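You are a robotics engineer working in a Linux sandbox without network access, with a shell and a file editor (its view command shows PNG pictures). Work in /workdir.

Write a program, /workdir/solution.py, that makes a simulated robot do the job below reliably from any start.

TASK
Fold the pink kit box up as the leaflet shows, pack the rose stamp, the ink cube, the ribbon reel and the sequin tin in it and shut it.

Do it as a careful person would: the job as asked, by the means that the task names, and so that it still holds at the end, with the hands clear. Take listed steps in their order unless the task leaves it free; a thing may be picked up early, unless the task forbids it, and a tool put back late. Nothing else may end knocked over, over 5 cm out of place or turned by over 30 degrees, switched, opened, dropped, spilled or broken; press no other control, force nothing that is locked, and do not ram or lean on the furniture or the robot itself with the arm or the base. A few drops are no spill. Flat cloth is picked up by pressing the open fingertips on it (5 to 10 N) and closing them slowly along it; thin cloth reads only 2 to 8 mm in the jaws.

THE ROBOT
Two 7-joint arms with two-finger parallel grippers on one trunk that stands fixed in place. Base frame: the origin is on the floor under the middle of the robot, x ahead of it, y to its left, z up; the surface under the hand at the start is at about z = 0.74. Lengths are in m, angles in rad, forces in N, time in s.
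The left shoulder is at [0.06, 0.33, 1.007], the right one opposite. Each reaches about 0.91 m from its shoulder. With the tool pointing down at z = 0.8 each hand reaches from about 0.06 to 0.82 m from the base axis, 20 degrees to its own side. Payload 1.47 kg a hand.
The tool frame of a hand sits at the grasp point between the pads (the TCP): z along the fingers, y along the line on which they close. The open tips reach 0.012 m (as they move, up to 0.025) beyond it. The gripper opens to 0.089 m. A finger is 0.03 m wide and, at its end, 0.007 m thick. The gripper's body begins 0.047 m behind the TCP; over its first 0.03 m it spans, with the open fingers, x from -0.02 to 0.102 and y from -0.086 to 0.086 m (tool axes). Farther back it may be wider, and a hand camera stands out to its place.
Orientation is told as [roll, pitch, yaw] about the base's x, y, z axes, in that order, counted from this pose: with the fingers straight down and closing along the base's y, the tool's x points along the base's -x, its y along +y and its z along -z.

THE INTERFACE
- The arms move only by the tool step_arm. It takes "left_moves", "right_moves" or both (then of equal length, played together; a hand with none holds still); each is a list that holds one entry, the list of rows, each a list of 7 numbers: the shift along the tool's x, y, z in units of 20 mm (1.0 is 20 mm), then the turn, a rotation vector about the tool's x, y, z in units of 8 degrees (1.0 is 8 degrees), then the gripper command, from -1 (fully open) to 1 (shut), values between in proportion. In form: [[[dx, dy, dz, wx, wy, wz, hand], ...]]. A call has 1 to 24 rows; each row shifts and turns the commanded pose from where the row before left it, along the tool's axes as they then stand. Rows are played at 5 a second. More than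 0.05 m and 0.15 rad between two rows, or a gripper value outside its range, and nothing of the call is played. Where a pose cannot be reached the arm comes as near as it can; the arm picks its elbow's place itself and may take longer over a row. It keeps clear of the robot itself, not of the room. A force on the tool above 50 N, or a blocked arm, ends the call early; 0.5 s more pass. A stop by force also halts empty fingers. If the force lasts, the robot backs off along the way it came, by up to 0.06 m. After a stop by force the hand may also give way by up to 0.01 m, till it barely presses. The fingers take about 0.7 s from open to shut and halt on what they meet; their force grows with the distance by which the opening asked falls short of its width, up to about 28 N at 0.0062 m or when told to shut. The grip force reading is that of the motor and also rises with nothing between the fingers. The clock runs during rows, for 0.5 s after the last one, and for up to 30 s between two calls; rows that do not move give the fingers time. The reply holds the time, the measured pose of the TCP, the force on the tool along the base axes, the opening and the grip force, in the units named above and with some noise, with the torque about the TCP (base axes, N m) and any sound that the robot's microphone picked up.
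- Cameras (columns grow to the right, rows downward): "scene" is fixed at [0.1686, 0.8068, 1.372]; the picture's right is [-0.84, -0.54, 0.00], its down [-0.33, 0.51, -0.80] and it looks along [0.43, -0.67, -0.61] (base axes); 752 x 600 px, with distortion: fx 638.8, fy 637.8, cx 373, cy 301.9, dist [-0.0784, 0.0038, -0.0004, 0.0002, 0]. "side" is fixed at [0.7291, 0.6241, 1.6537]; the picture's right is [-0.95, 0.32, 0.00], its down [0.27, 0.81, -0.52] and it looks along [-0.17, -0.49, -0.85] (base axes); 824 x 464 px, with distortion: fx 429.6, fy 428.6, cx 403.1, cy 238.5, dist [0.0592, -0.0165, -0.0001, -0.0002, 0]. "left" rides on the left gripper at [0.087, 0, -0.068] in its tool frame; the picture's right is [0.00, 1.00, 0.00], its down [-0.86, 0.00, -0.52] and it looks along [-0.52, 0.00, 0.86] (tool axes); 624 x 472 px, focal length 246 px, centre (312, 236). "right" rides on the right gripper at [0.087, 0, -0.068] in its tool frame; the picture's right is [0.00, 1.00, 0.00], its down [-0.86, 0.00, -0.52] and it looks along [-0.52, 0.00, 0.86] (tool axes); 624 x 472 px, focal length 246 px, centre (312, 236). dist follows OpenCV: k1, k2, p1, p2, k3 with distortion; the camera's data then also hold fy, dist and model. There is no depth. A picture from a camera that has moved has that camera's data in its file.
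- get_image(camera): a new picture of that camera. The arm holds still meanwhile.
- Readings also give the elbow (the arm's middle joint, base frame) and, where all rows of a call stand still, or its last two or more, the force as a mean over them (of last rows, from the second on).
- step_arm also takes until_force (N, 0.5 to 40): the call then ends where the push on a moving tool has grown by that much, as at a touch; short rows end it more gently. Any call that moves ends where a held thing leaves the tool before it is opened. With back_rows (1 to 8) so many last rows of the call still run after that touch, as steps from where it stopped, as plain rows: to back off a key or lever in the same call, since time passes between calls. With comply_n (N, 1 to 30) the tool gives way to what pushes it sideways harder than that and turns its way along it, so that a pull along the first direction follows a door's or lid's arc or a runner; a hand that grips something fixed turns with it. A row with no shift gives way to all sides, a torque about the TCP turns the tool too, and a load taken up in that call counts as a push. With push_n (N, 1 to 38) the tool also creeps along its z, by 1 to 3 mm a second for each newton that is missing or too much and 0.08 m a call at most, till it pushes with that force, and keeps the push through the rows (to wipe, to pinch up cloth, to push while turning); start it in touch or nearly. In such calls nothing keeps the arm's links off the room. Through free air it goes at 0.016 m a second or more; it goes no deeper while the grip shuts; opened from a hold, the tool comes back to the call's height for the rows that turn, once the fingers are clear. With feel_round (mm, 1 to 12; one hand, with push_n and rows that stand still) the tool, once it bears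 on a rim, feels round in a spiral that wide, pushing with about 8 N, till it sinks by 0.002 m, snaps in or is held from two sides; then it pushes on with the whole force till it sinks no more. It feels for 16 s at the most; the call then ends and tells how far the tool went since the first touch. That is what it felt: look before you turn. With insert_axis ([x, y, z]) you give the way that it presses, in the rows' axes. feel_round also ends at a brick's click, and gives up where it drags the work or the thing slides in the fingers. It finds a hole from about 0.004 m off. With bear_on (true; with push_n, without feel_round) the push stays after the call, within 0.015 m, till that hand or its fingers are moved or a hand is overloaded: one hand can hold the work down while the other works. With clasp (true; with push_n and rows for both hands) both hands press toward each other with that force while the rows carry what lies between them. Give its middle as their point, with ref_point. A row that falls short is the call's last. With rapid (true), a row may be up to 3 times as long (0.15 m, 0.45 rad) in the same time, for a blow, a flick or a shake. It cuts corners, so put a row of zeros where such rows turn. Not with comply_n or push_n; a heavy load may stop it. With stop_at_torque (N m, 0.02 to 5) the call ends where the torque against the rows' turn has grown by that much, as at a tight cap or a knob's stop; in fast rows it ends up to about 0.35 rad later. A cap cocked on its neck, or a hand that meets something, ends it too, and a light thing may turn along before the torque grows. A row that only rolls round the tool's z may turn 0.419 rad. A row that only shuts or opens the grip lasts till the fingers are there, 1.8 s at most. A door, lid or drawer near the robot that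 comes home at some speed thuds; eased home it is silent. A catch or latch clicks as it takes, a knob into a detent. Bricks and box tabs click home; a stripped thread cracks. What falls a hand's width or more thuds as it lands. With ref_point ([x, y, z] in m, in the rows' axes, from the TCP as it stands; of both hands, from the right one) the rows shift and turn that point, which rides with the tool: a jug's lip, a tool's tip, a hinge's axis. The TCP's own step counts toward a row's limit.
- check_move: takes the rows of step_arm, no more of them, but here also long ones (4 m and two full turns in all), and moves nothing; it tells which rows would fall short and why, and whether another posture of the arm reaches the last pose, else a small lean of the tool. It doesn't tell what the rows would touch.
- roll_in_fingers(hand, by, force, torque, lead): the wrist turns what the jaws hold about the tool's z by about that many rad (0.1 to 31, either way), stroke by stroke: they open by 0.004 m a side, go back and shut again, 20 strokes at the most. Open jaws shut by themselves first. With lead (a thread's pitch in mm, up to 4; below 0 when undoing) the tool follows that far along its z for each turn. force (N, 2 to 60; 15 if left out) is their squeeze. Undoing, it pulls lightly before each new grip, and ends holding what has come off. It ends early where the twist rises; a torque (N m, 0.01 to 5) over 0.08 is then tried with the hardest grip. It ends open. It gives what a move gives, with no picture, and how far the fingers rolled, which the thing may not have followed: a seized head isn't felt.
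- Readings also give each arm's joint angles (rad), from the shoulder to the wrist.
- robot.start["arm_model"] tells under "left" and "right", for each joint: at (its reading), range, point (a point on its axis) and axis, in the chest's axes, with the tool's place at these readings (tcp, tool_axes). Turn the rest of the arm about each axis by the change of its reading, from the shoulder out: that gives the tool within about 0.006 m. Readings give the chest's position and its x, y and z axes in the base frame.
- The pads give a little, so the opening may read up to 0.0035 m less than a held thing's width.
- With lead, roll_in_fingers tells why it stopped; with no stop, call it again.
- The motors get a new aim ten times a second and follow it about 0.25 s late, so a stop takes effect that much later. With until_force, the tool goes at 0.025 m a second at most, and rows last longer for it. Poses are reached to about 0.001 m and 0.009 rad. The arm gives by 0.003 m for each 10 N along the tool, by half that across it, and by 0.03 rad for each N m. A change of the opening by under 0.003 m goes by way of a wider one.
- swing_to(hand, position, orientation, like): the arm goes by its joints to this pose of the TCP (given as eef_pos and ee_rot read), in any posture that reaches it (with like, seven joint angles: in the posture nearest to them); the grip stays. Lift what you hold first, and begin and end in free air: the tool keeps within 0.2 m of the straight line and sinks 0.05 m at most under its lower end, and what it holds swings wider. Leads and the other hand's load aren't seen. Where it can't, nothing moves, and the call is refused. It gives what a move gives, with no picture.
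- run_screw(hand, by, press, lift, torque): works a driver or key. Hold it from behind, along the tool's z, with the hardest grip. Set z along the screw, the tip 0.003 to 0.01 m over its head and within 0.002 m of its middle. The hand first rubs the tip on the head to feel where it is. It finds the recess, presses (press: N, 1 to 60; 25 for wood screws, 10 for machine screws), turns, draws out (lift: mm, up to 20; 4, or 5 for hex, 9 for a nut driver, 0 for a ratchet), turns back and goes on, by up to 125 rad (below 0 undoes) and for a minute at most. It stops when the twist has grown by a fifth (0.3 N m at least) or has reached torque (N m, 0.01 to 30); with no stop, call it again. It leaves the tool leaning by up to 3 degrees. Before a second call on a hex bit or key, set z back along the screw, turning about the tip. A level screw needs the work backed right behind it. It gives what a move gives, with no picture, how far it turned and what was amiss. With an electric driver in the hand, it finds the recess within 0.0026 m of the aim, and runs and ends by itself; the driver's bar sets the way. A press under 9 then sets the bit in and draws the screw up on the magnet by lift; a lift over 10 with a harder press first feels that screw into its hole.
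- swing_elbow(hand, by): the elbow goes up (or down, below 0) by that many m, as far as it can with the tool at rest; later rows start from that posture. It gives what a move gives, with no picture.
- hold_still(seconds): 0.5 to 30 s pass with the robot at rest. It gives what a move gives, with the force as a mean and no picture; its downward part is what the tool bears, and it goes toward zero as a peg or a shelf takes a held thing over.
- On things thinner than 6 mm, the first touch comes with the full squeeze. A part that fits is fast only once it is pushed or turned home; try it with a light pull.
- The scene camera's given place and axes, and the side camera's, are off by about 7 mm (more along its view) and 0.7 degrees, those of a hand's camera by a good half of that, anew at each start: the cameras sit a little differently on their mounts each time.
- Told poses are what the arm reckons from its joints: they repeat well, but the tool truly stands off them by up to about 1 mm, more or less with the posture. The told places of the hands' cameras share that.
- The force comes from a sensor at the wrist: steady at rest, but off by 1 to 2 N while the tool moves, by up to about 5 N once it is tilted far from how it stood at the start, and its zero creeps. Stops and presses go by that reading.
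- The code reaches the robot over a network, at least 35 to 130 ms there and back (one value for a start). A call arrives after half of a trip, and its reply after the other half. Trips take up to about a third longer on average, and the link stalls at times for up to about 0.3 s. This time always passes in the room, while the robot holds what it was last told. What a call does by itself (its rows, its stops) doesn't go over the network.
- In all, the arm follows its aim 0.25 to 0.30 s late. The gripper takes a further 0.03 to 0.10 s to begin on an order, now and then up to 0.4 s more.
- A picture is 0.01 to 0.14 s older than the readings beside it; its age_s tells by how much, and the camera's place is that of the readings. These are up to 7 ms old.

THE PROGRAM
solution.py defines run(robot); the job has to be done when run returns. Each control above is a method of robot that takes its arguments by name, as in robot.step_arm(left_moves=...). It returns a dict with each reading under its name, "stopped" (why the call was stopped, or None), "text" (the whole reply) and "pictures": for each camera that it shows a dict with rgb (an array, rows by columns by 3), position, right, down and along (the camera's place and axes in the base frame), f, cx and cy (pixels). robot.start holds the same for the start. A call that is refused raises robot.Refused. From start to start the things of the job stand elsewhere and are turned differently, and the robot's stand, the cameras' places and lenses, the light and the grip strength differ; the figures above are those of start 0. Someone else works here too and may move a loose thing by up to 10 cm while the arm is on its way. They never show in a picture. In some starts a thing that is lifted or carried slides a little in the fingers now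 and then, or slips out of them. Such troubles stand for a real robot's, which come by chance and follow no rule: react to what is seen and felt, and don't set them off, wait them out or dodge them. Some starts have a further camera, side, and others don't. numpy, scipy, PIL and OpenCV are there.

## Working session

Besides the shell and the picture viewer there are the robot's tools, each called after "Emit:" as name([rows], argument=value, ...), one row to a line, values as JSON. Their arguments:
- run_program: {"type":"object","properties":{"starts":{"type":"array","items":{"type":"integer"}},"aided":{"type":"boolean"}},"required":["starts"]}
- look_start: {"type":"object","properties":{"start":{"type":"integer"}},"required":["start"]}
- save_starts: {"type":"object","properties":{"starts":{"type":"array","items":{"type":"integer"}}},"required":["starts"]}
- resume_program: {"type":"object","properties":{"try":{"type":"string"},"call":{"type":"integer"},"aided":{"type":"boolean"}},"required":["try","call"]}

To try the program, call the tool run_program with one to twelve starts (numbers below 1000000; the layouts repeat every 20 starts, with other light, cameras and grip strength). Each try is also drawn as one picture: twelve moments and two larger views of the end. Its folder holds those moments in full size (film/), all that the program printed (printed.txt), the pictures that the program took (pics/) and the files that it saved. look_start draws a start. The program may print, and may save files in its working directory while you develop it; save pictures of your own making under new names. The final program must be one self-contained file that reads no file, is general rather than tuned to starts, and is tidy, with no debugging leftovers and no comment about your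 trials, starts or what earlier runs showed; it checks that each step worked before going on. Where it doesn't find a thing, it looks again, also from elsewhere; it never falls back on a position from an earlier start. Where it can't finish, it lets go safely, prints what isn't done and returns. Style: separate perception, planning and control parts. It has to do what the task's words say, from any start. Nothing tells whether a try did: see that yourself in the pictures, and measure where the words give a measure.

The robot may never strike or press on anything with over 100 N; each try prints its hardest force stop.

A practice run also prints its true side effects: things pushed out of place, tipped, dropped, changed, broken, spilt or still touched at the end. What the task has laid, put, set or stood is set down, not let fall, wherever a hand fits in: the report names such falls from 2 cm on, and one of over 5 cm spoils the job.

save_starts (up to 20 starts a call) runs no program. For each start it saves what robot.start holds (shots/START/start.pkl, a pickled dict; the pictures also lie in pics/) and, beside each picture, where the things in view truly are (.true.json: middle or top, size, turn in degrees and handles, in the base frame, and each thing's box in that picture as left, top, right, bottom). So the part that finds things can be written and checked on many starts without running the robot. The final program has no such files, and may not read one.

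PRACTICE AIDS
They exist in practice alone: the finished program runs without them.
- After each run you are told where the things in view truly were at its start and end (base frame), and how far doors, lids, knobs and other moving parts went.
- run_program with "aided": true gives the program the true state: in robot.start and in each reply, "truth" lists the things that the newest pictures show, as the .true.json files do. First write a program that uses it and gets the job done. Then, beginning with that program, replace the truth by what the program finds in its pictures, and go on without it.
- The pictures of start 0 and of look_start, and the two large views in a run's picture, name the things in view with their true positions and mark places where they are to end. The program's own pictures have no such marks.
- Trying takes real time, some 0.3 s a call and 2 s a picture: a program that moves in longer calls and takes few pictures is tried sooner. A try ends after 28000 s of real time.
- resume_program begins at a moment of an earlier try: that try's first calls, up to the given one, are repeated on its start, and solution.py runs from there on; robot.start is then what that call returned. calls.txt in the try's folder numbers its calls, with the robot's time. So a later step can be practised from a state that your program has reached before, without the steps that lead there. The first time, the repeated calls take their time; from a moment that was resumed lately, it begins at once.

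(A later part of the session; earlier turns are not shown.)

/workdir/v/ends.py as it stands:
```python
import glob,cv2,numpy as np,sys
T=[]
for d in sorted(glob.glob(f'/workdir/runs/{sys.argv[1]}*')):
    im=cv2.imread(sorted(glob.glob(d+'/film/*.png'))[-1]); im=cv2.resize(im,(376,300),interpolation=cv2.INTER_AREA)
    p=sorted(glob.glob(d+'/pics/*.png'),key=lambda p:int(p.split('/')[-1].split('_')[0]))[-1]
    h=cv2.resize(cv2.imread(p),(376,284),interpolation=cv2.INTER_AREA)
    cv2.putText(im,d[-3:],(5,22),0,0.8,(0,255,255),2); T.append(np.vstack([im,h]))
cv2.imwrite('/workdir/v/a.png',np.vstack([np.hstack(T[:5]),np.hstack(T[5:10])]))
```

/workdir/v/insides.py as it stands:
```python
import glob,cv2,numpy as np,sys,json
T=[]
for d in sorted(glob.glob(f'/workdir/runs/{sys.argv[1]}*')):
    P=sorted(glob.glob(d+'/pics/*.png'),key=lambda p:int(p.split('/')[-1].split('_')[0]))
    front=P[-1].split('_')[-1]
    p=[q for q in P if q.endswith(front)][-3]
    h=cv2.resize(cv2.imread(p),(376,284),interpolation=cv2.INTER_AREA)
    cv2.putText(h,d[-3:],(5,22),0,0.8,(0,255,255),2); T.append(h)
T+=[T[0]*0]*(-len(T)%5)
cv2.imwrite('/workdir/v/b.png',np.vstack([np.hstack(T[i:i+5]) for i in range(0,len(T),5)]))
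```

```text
truly, at the start (base frame, m): pink kit box middle [0.65, -0.005, 0.741], turned 23.0 degrees; rose stamp middle [0.516, -0.282, 0.751], turned 89.0 degrees; pink kit box inside top [0.649, -0.004, 0.743], turned 23.0 degrees; ink cube middle [0.536, 0.461, 0.75], turned 1.0 degrees; ribbon reel middle [0.665, -0.284, 0.75], turned 167.0 degrees; sequin tin middle [0.647, 0.465, 0.751], turned 98.0 degrees; pink kit box left lid wing middle [0.47, 0.166, 0.741], turned to 0.0 degrees (shut 90.0, open 0.0); pink kit box left front ear middle [0.594, -0.154, 0.741], turned to -0.0 degrees (shut 90.0, open 0.0); pink kit box left side middle [0.549, -0.048, 0.741], turned to 0.0 degrees (shut 90.0, open 0.0); pink kit box lid middle [0.563, 0.201, 0.741], turned to 0.0 degrees (shut 90.0, open 0.0); pink kit box left back ear middle [0.504, 0.057, 0.741], turned to 0.0 degrees (shut 90.0, open 0.0); pink kit box lid flap middle [0.522, 0.298, 0.741], turned to 0.0 degrees (shut 90.0, open 0.0); pink kit box back wall middle [0.605, 0.1, 0.741], turned to -0.0 degrees (shut 90.0, open 0.0); pink kit box front wall middle [0.694, -0.111, 0.741], turned to -0.0 degrees (shut 90.0, open 0.0); pink kit box wall top middle [0.706, -0.138, 0.741], turned to -0.0 degrees (shut 90.0, open 0.0); pink kit box right lid wing middle [0.653, 0.243, 0.741], turned to 0.0 degrees (shut 90.0, open 0.0)
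truly, at the end (base frame, m): pink kit box middle [0.547, -0.016, 0.741], turned 1.0 degrees; rose stamp middle [0.582, -0.046, 0.754], turned 1.0 degrees; pink kit box inside top [0.547, -0.014, 0.743], turned 1.0 degrees; ink cube middle [0.506, 0.018, 0.753], turned 1.0 degrees; ribbon reel middle [0.509, -0.043, 0.753], turned 169.0 degrees; sequin tin middle [0.575, 0.02, 0.754], turned 9.0 degrees; pink kit box wall top middle [0.549, -0.102, 0.793], turned to 86.2 degrees (shut 90.0, open 0.0); pink kit box front wall middle [0.549, -0.105, 0.767], turned to 89.4 degrees (shut 90.0, open 0.0); pink kit box inner wall middle [0.549, -0.098, 0.768], turned to 92.9 degrees (shut 90.0, open 0.0); pink kit box lid flap middle [0.548, -0.093, 0.772], turned to 87.5 degrees (shut 90.0, open 0.0); pink kit box left front ear middle [0.494, -0.102, 0.767], turned to 89.6 degrees (shut 90.0, open 0.0); pink kit box right front ear middle [0.604, -0.101, 0.767], turned to 89.6 degrees (shut 90.0, open 0.0); pink kit box back wall middle [0.546, 0.075, 0.767], turned to 87.6 degrees (shut 90.0, open 0.0); pink kit box right back ear middle [0.602, 0.071, 0.767], turned to 89.4 degrees (shut 90.0, open 0.0); pink kit box left back ear middle [0.49, 0.069, 0.767], turned to 89.4 degrees (shut 90.0, open 0.0); pink kit box lid middle [0.547, -0.009, 0.793], turned to 92.2 degrees (shut 90.0, open 0.0)
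truly, parts that move: pink kit box left lid wing turns from 90 (shut) to 0 (open) degrees: 0 at the start, -0.1 to 155.9 on the way, 93.2 at the end; pink kit box left front ear turns from 90 (shut) to 0 (open) degrees: -0 at the start, -27.9 to 159.2 on the way, 89.6 at the end; pink kit box left side turns from 90 (shut) to 0 (open) degrees: 0 at the start, 0 to 146.7 on the way, 89.2 at the end; pink kit box lid turns from 90 (shut) to 0 (open) degrees: 0 at the start, -1.1 to 92.2 on the way, 92.2 at the end; pink kit box left back ear turns from 90 (shut) to 0 (open) degrees: 0 at the start, -27.9 to 159.9 on the way, 89.4 at the end; pink kit box lid flap turns from 90 (shut) to 0 (open) degrees: 0 at the start, 0 to 117.5 on the way, 87.5 at the end; pink kit box back wall turns from 90 (shut) to 0 (open) degrees: -0 at the start, -0.2 to 90.5 on the way, 87.6 at the end; pink kit box front wall turns from 90 (shut) to 0 (open) degrees: -0 at the start, -0.1 to 90.9 on the way, 89.4 at the end
The box is folded, packed and shut.

start 259: the program ran to its end; ended at 1046 s after 579 calls; force stops 0; side effects: none; picture: runs/085_start259/film.png
truly, at the start (base frame, m): pink kit box middle [0.566, -0.111, 0.741], turned 1.0 degrees; rose stamp middle [0.4, -0.274, 0.751], turned 93.0 degrees; pink kit box inside top [0.566, -0.109, 0.743], turned 1.0 degrees; ink cube middle [0.594, 0.285, 0.75], turned -11.0 degrees; ribbon reel middle [0.51, -0.376, 0.75], turned 25.0 degrees; sequin tin middle [0.699, 0.372, 0.751], turned 43.0 degrees; tulip die middle [0.504, 0.665, 0.776], turned -65.0 degrees; wild rose die middle [0.504, 0.593, 0.776], turned -65.0 degrees; teacup die middle [0.505, 0.737, 0.776], turned -55.0 degrees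; bow die middle [0.582, 0.665, 0.776], turned -105.0 degrees; heart die middle [0.579, 0.595, 0.776], turned -117.0 degrees; oak leaf die middle [0.581, 0.737, 0.776], turned -85.0 degrees; die board middle [0.583, 0.665, 0.758], turned -90.0 degrees; pink kit box left front ear middle [0.458, -0.227, 0.741], turned to -0.0 degrees (shut 90.0, open 0.0); gift tag die middle [0.663, 0.665, 0.776], turned -100.0 degrees; bluebird die middle [0.662, 0.592, 0.776], turned -70.0 degrees
truly, at the end (base frame, m): pink kit box middle [0.446, -0.081, 0.741], turned 0.0 degrees; rose stamp middle [0.479, -0.112, 0.754], turned -180.0 degrees; pink kit box inside top [0.446, -0.079, 0.743], turned 0.0 degrees; ink cube middle [0.407, -0.043, 0.753], turned -90.0 degrees; ribbon reel middle [0.408, -0.104, 0.753], turned 25.0 degrees; sequin tin middle [0.481, -0.048, 0.754], turned 44.0 degrees; pink kit box wall top middle [0.446, -0.167, 0.793], turned to 85.6 degrees (shut 90.0, open 0.0); pink kit box front wall middle [0.446, -0.17, 0.767], turned to 89.5 degrees (shut 90.0, open 0.0); pink kit box lid flap middle [0.446, -0.16, 0.772], turned to 89.3 degrees (shut 90.0, open 0.0); pink kit box inner wall middle [0.446, -0.163, 0.768], turned to 93.6 degrees (shut 90.0, open 0.0); pink kit box right front ear middle [0.501, -0.167, 0.767], turned to 89.6 degrees (shut 90.0, open 0.0); pink kit box left front ear middle [0.391, -0.167, 0.767], turned to 89.6 degrees (shut 90.0, open 0.0); pink kit box lid middle [0.446, -0.076, 0.793], turned to 90.7 degrees (shut 90.0, open 0.0); pink kit box right lid wing middle [0.524, -0.079, 0.773], turned to 92.5 degrees (shut 90.0, open 0.0); pink kit box left lid wing middle [0.367, -0.079, 0.773], turned to 92.8 degrees (shut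 90.0, open 0.0); pink kit box right side middle [0.53, -0.081, 0.767], turned to 89.2 degrees (shut 90.0, open 0.0)
truly, parts that move: pink kit box left front ear turns from 90 (shut) to 0 (open) degrees: -0 at the start, -27.9 to 157.7 on the way, 89.6 at the end; pink kit box left lid wing turns from 90 (shut) to 0 (open) degrees: 0 at the start, 0 to 155.1 on the way, 92.8 at the end; pink kit box lid flap turns from 90 (shut) to 0 (open) degrees: 0 at the start, 0 to 117.5 on the way, 89.3 at the end; pink kit box lid turns from 90 (shut) to 0 (open) degrees: 0 at the start, -1.1 to 90.7 on the way, 90.7 at the end; pink kit box left back ear turns from 90 (shut) to 0 (open) degrees: 0 at the start, -27.9 to 159.3 on the way, 89.6 at the end; pink kit box right lid wing turns from 90 (shut) to 0 (open) degrees: 0 at the start, 0 to 154.7 on the way, 92.5 at the end; pink kit box back wall turns from 90 (shut) to 0 (open) degrees: -0 at the start, -0.1 to 90.5 on the way, 89.3 at the end; pink kit box left side turns from 90 (shut) to 0 (open) degrees: 0 at the start, 0 to 146.6 on the way, 89.2 at the end
The box is folded, packed and shut.
```

```bash
cd /workdir; ./py v/ends.py 085; ./py v/insides.py 085; cmp solution.py v/final_084.py && echo same
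```

```text
same
```

View /workdir/v/b.png

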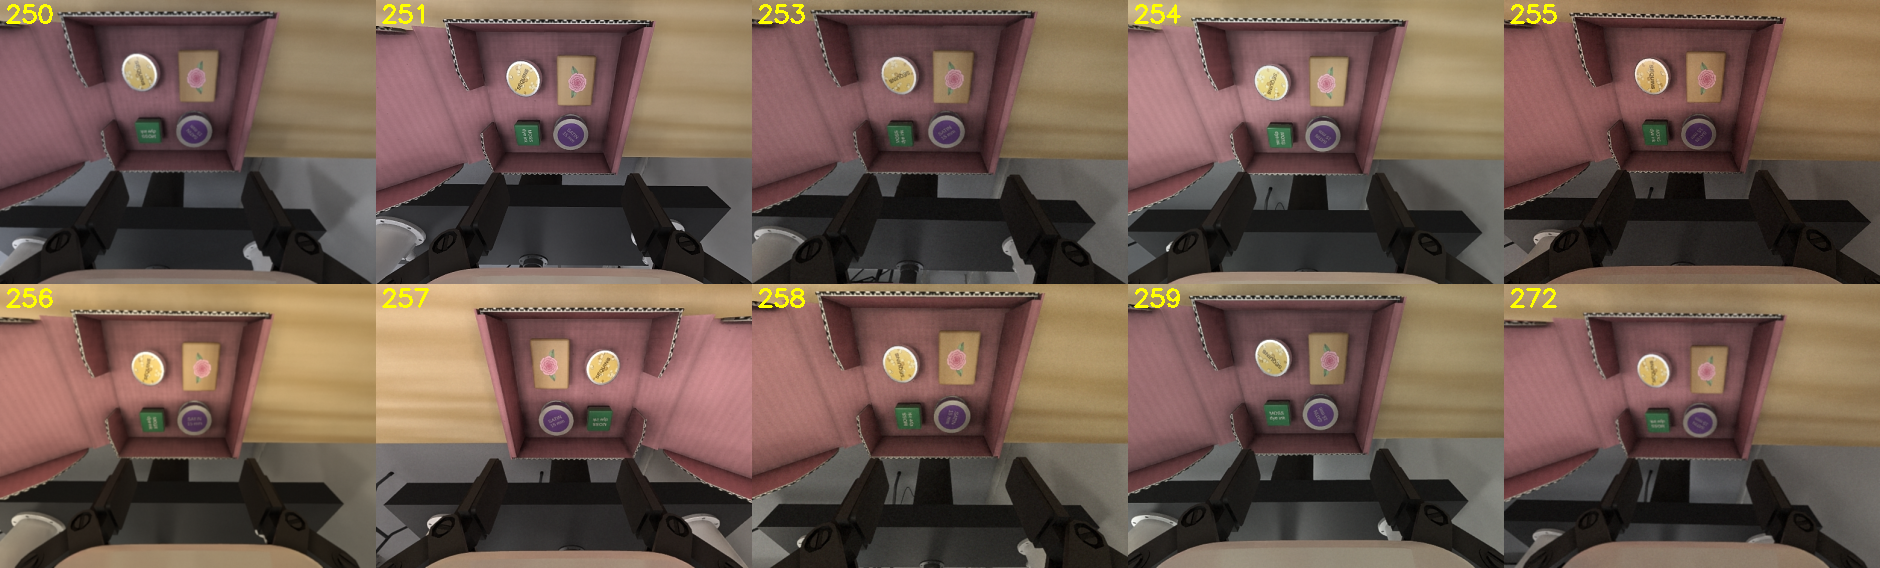

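View /workdir/v/a.png

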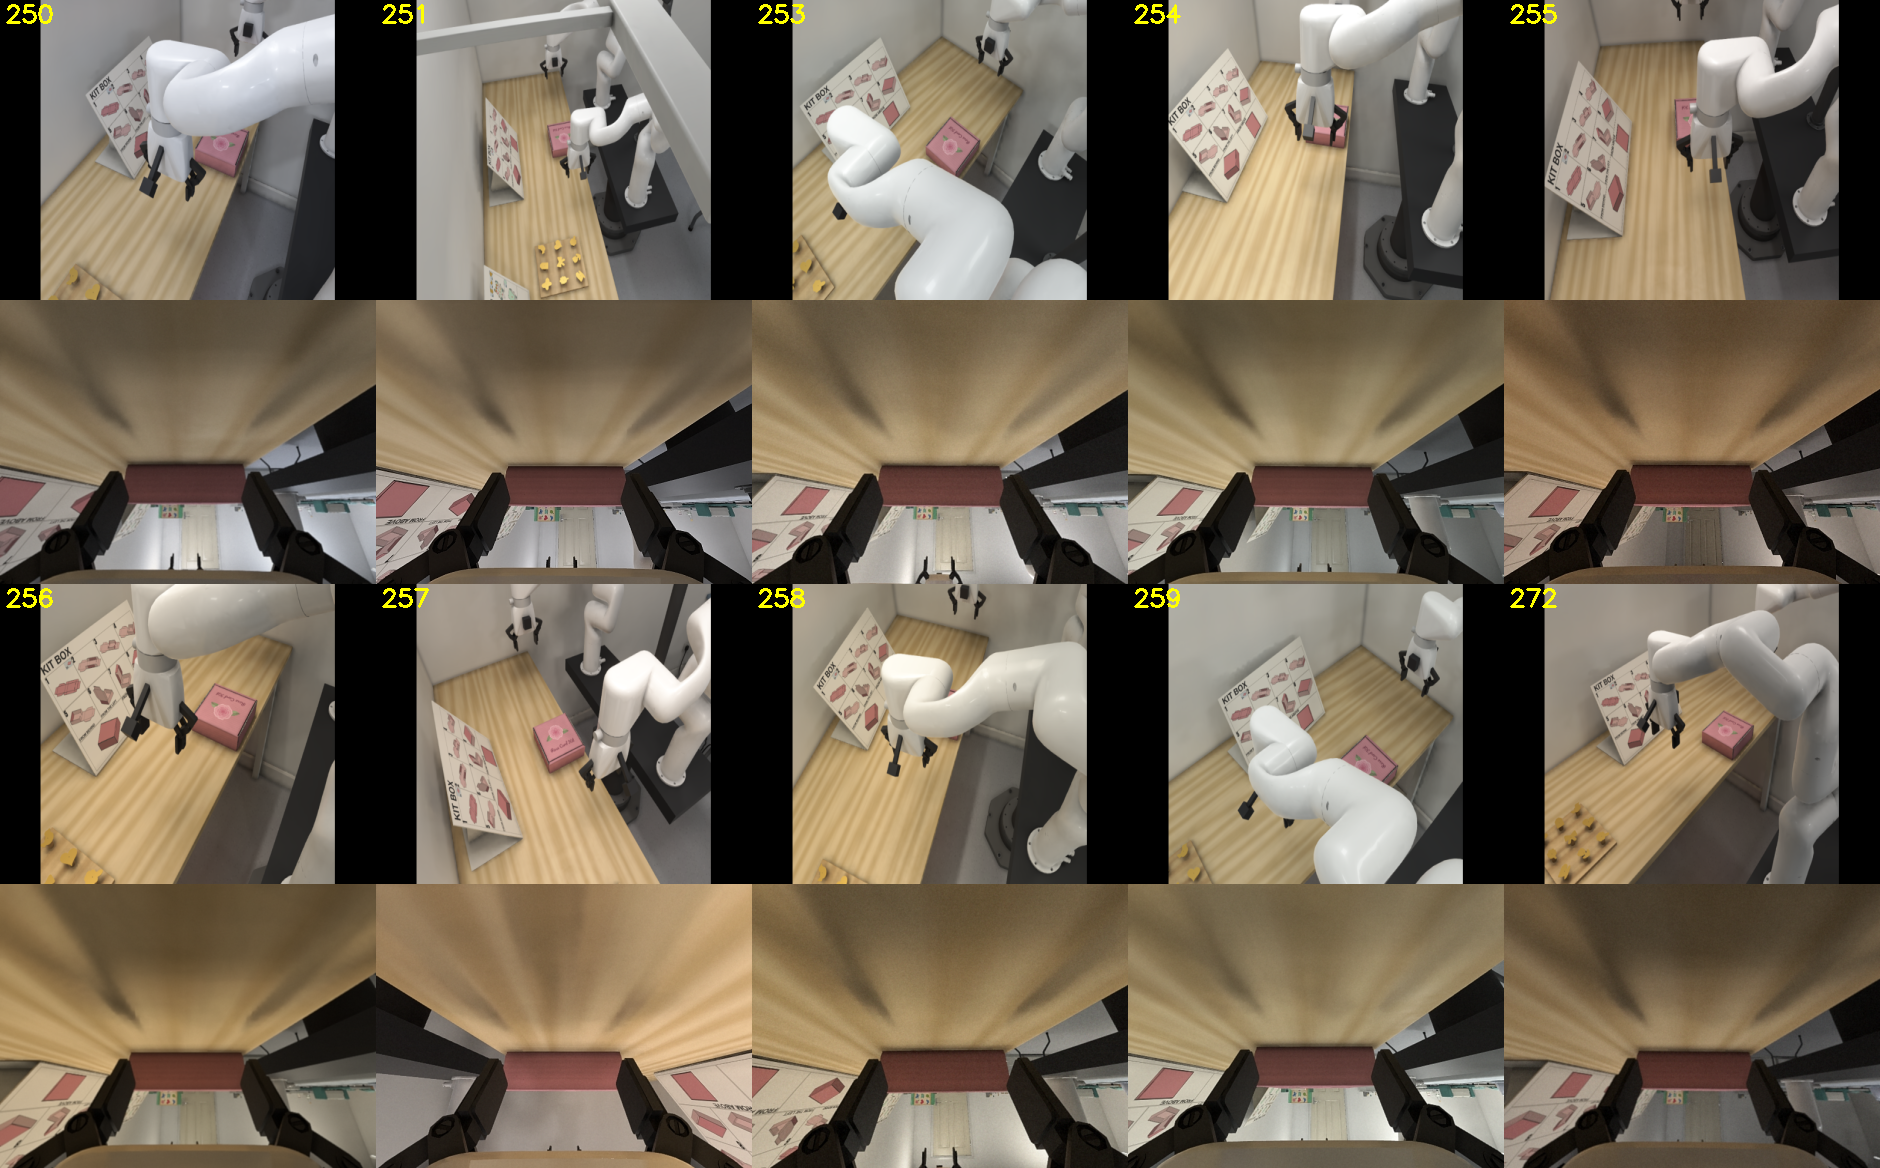

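```bash
cd /workdir && for d in runs/084* runs/085*; do cmp -s solution.py $d/solution.py || echo "differs $d"; done; grep -niE "truth|pickle|open\(|imwrite|trial run|start [0-9]|debug|todo" solution.py; grep -nE "^(import|from) " solution.py; grep -nE "#" solution.py | grep -v "====\|# ----" | cut -c1-170; cat runs/08[45]*/printed.txt | sort | uniq -c
```

```text
5:import re
6:from collections import namedtuple
7:from contextlib import suppress
8:from functools import partial
9:from itertools import product
11:import cv2
12:import numpy as np
13:from scipy import ndimage, optimize, stats
14:from scipy.spatial import cKDTree
15:from scipy.spatial.transform import Rotation
23:# Geometry
105:ROW_TURN = 7.5  # degrees a row
182:# The blank and the things to pack
186:INSIDE_MIDDLE, INSIDE_HALF = vec(0, 1.5), 71.0  # the floor that stays free of wings and flap
299:# rings: the look of a thing's top from its middle outward, as outer radius, red and blue over green, and brightness (logs).
300:# green: the radii between which its green parts tell its turn, and their angle to its length.
301:# gloss: how far glare may wash its colours out. limit: how unlike that look it may be. corner: its place in the box.
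312:# Perception: pictures
316:PINK = np.float32([0.63, -1.0, 0.37])  # reads zero on grey and on wood
317:GREEN = np.float32([-1.0, 0.7, 0.7])  # reads near zero on pink and on wood
318:IS_CARD = 0.11  # pink over brightness
340:    BLOCK = 4  # pixels
401:# Perception: the box
531:# Perception: the table and the things on it
534:Spot = namedtuple("Spot", "place yaw")  # of a thing: the middle of its underside and the heading of its length
736:# Planning: ways through the room, grasps and places (base frame)
881:    distances = np.linalg.norm((places[:, :2] - kind.corner) * (1, 2.5), axis=1)  # the fingers need their room along y
910:# Planning: bringing the blank to the table's edge, where its near panels overhang
915:WRIST_ROOM = {-1: 490.0, 1: 615.0}  # from the box's middle to a wall, at its front and at its lid
987:# Planning: the strokes that fold the card (box frame)
988:#
989:# An end is -1 for the hand at the front wall and 1 for the hand at the lid.
990:# Card springs back by nearly half, so each crease is bent well past its angle.
994:Station = namedtuple("Station", "end hold x y camera")  # the working hand, the other's hold, and where to look from
1096:# While the wall presses the ears down, the fingertip slides toward the crease: pushed inward, the wall would clamp the sides.
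1101:ROLL_AGAIN = [shifted(ROLL[5], -65 * Y), *ROLL[5:]]  # for a wall that has sprung back or still stands
1116:LID_RESTS = 37.0  # the angle to which the back wall sinks from upright
1164:# Control: the arms
1168:FAST = 35.0  # mm a row
1169:ELBOW_DRIFT = 24.0  # mm a row, at most
1223:            # Card that slides off a finger also counts as a thing leaving the tool: catch up and go on.
1325:# Control: the job
      1 Could not pack the ink cube: stopped in row 10 (left hand): the held thing left the tool; the commanded pose is now the measured one
      1 Could not pack the ink cube: stopped in row 9 (left hand): the held thing left the tool; the commanded pose is now the measured one
     20 The box is folded, packed and shut.
```

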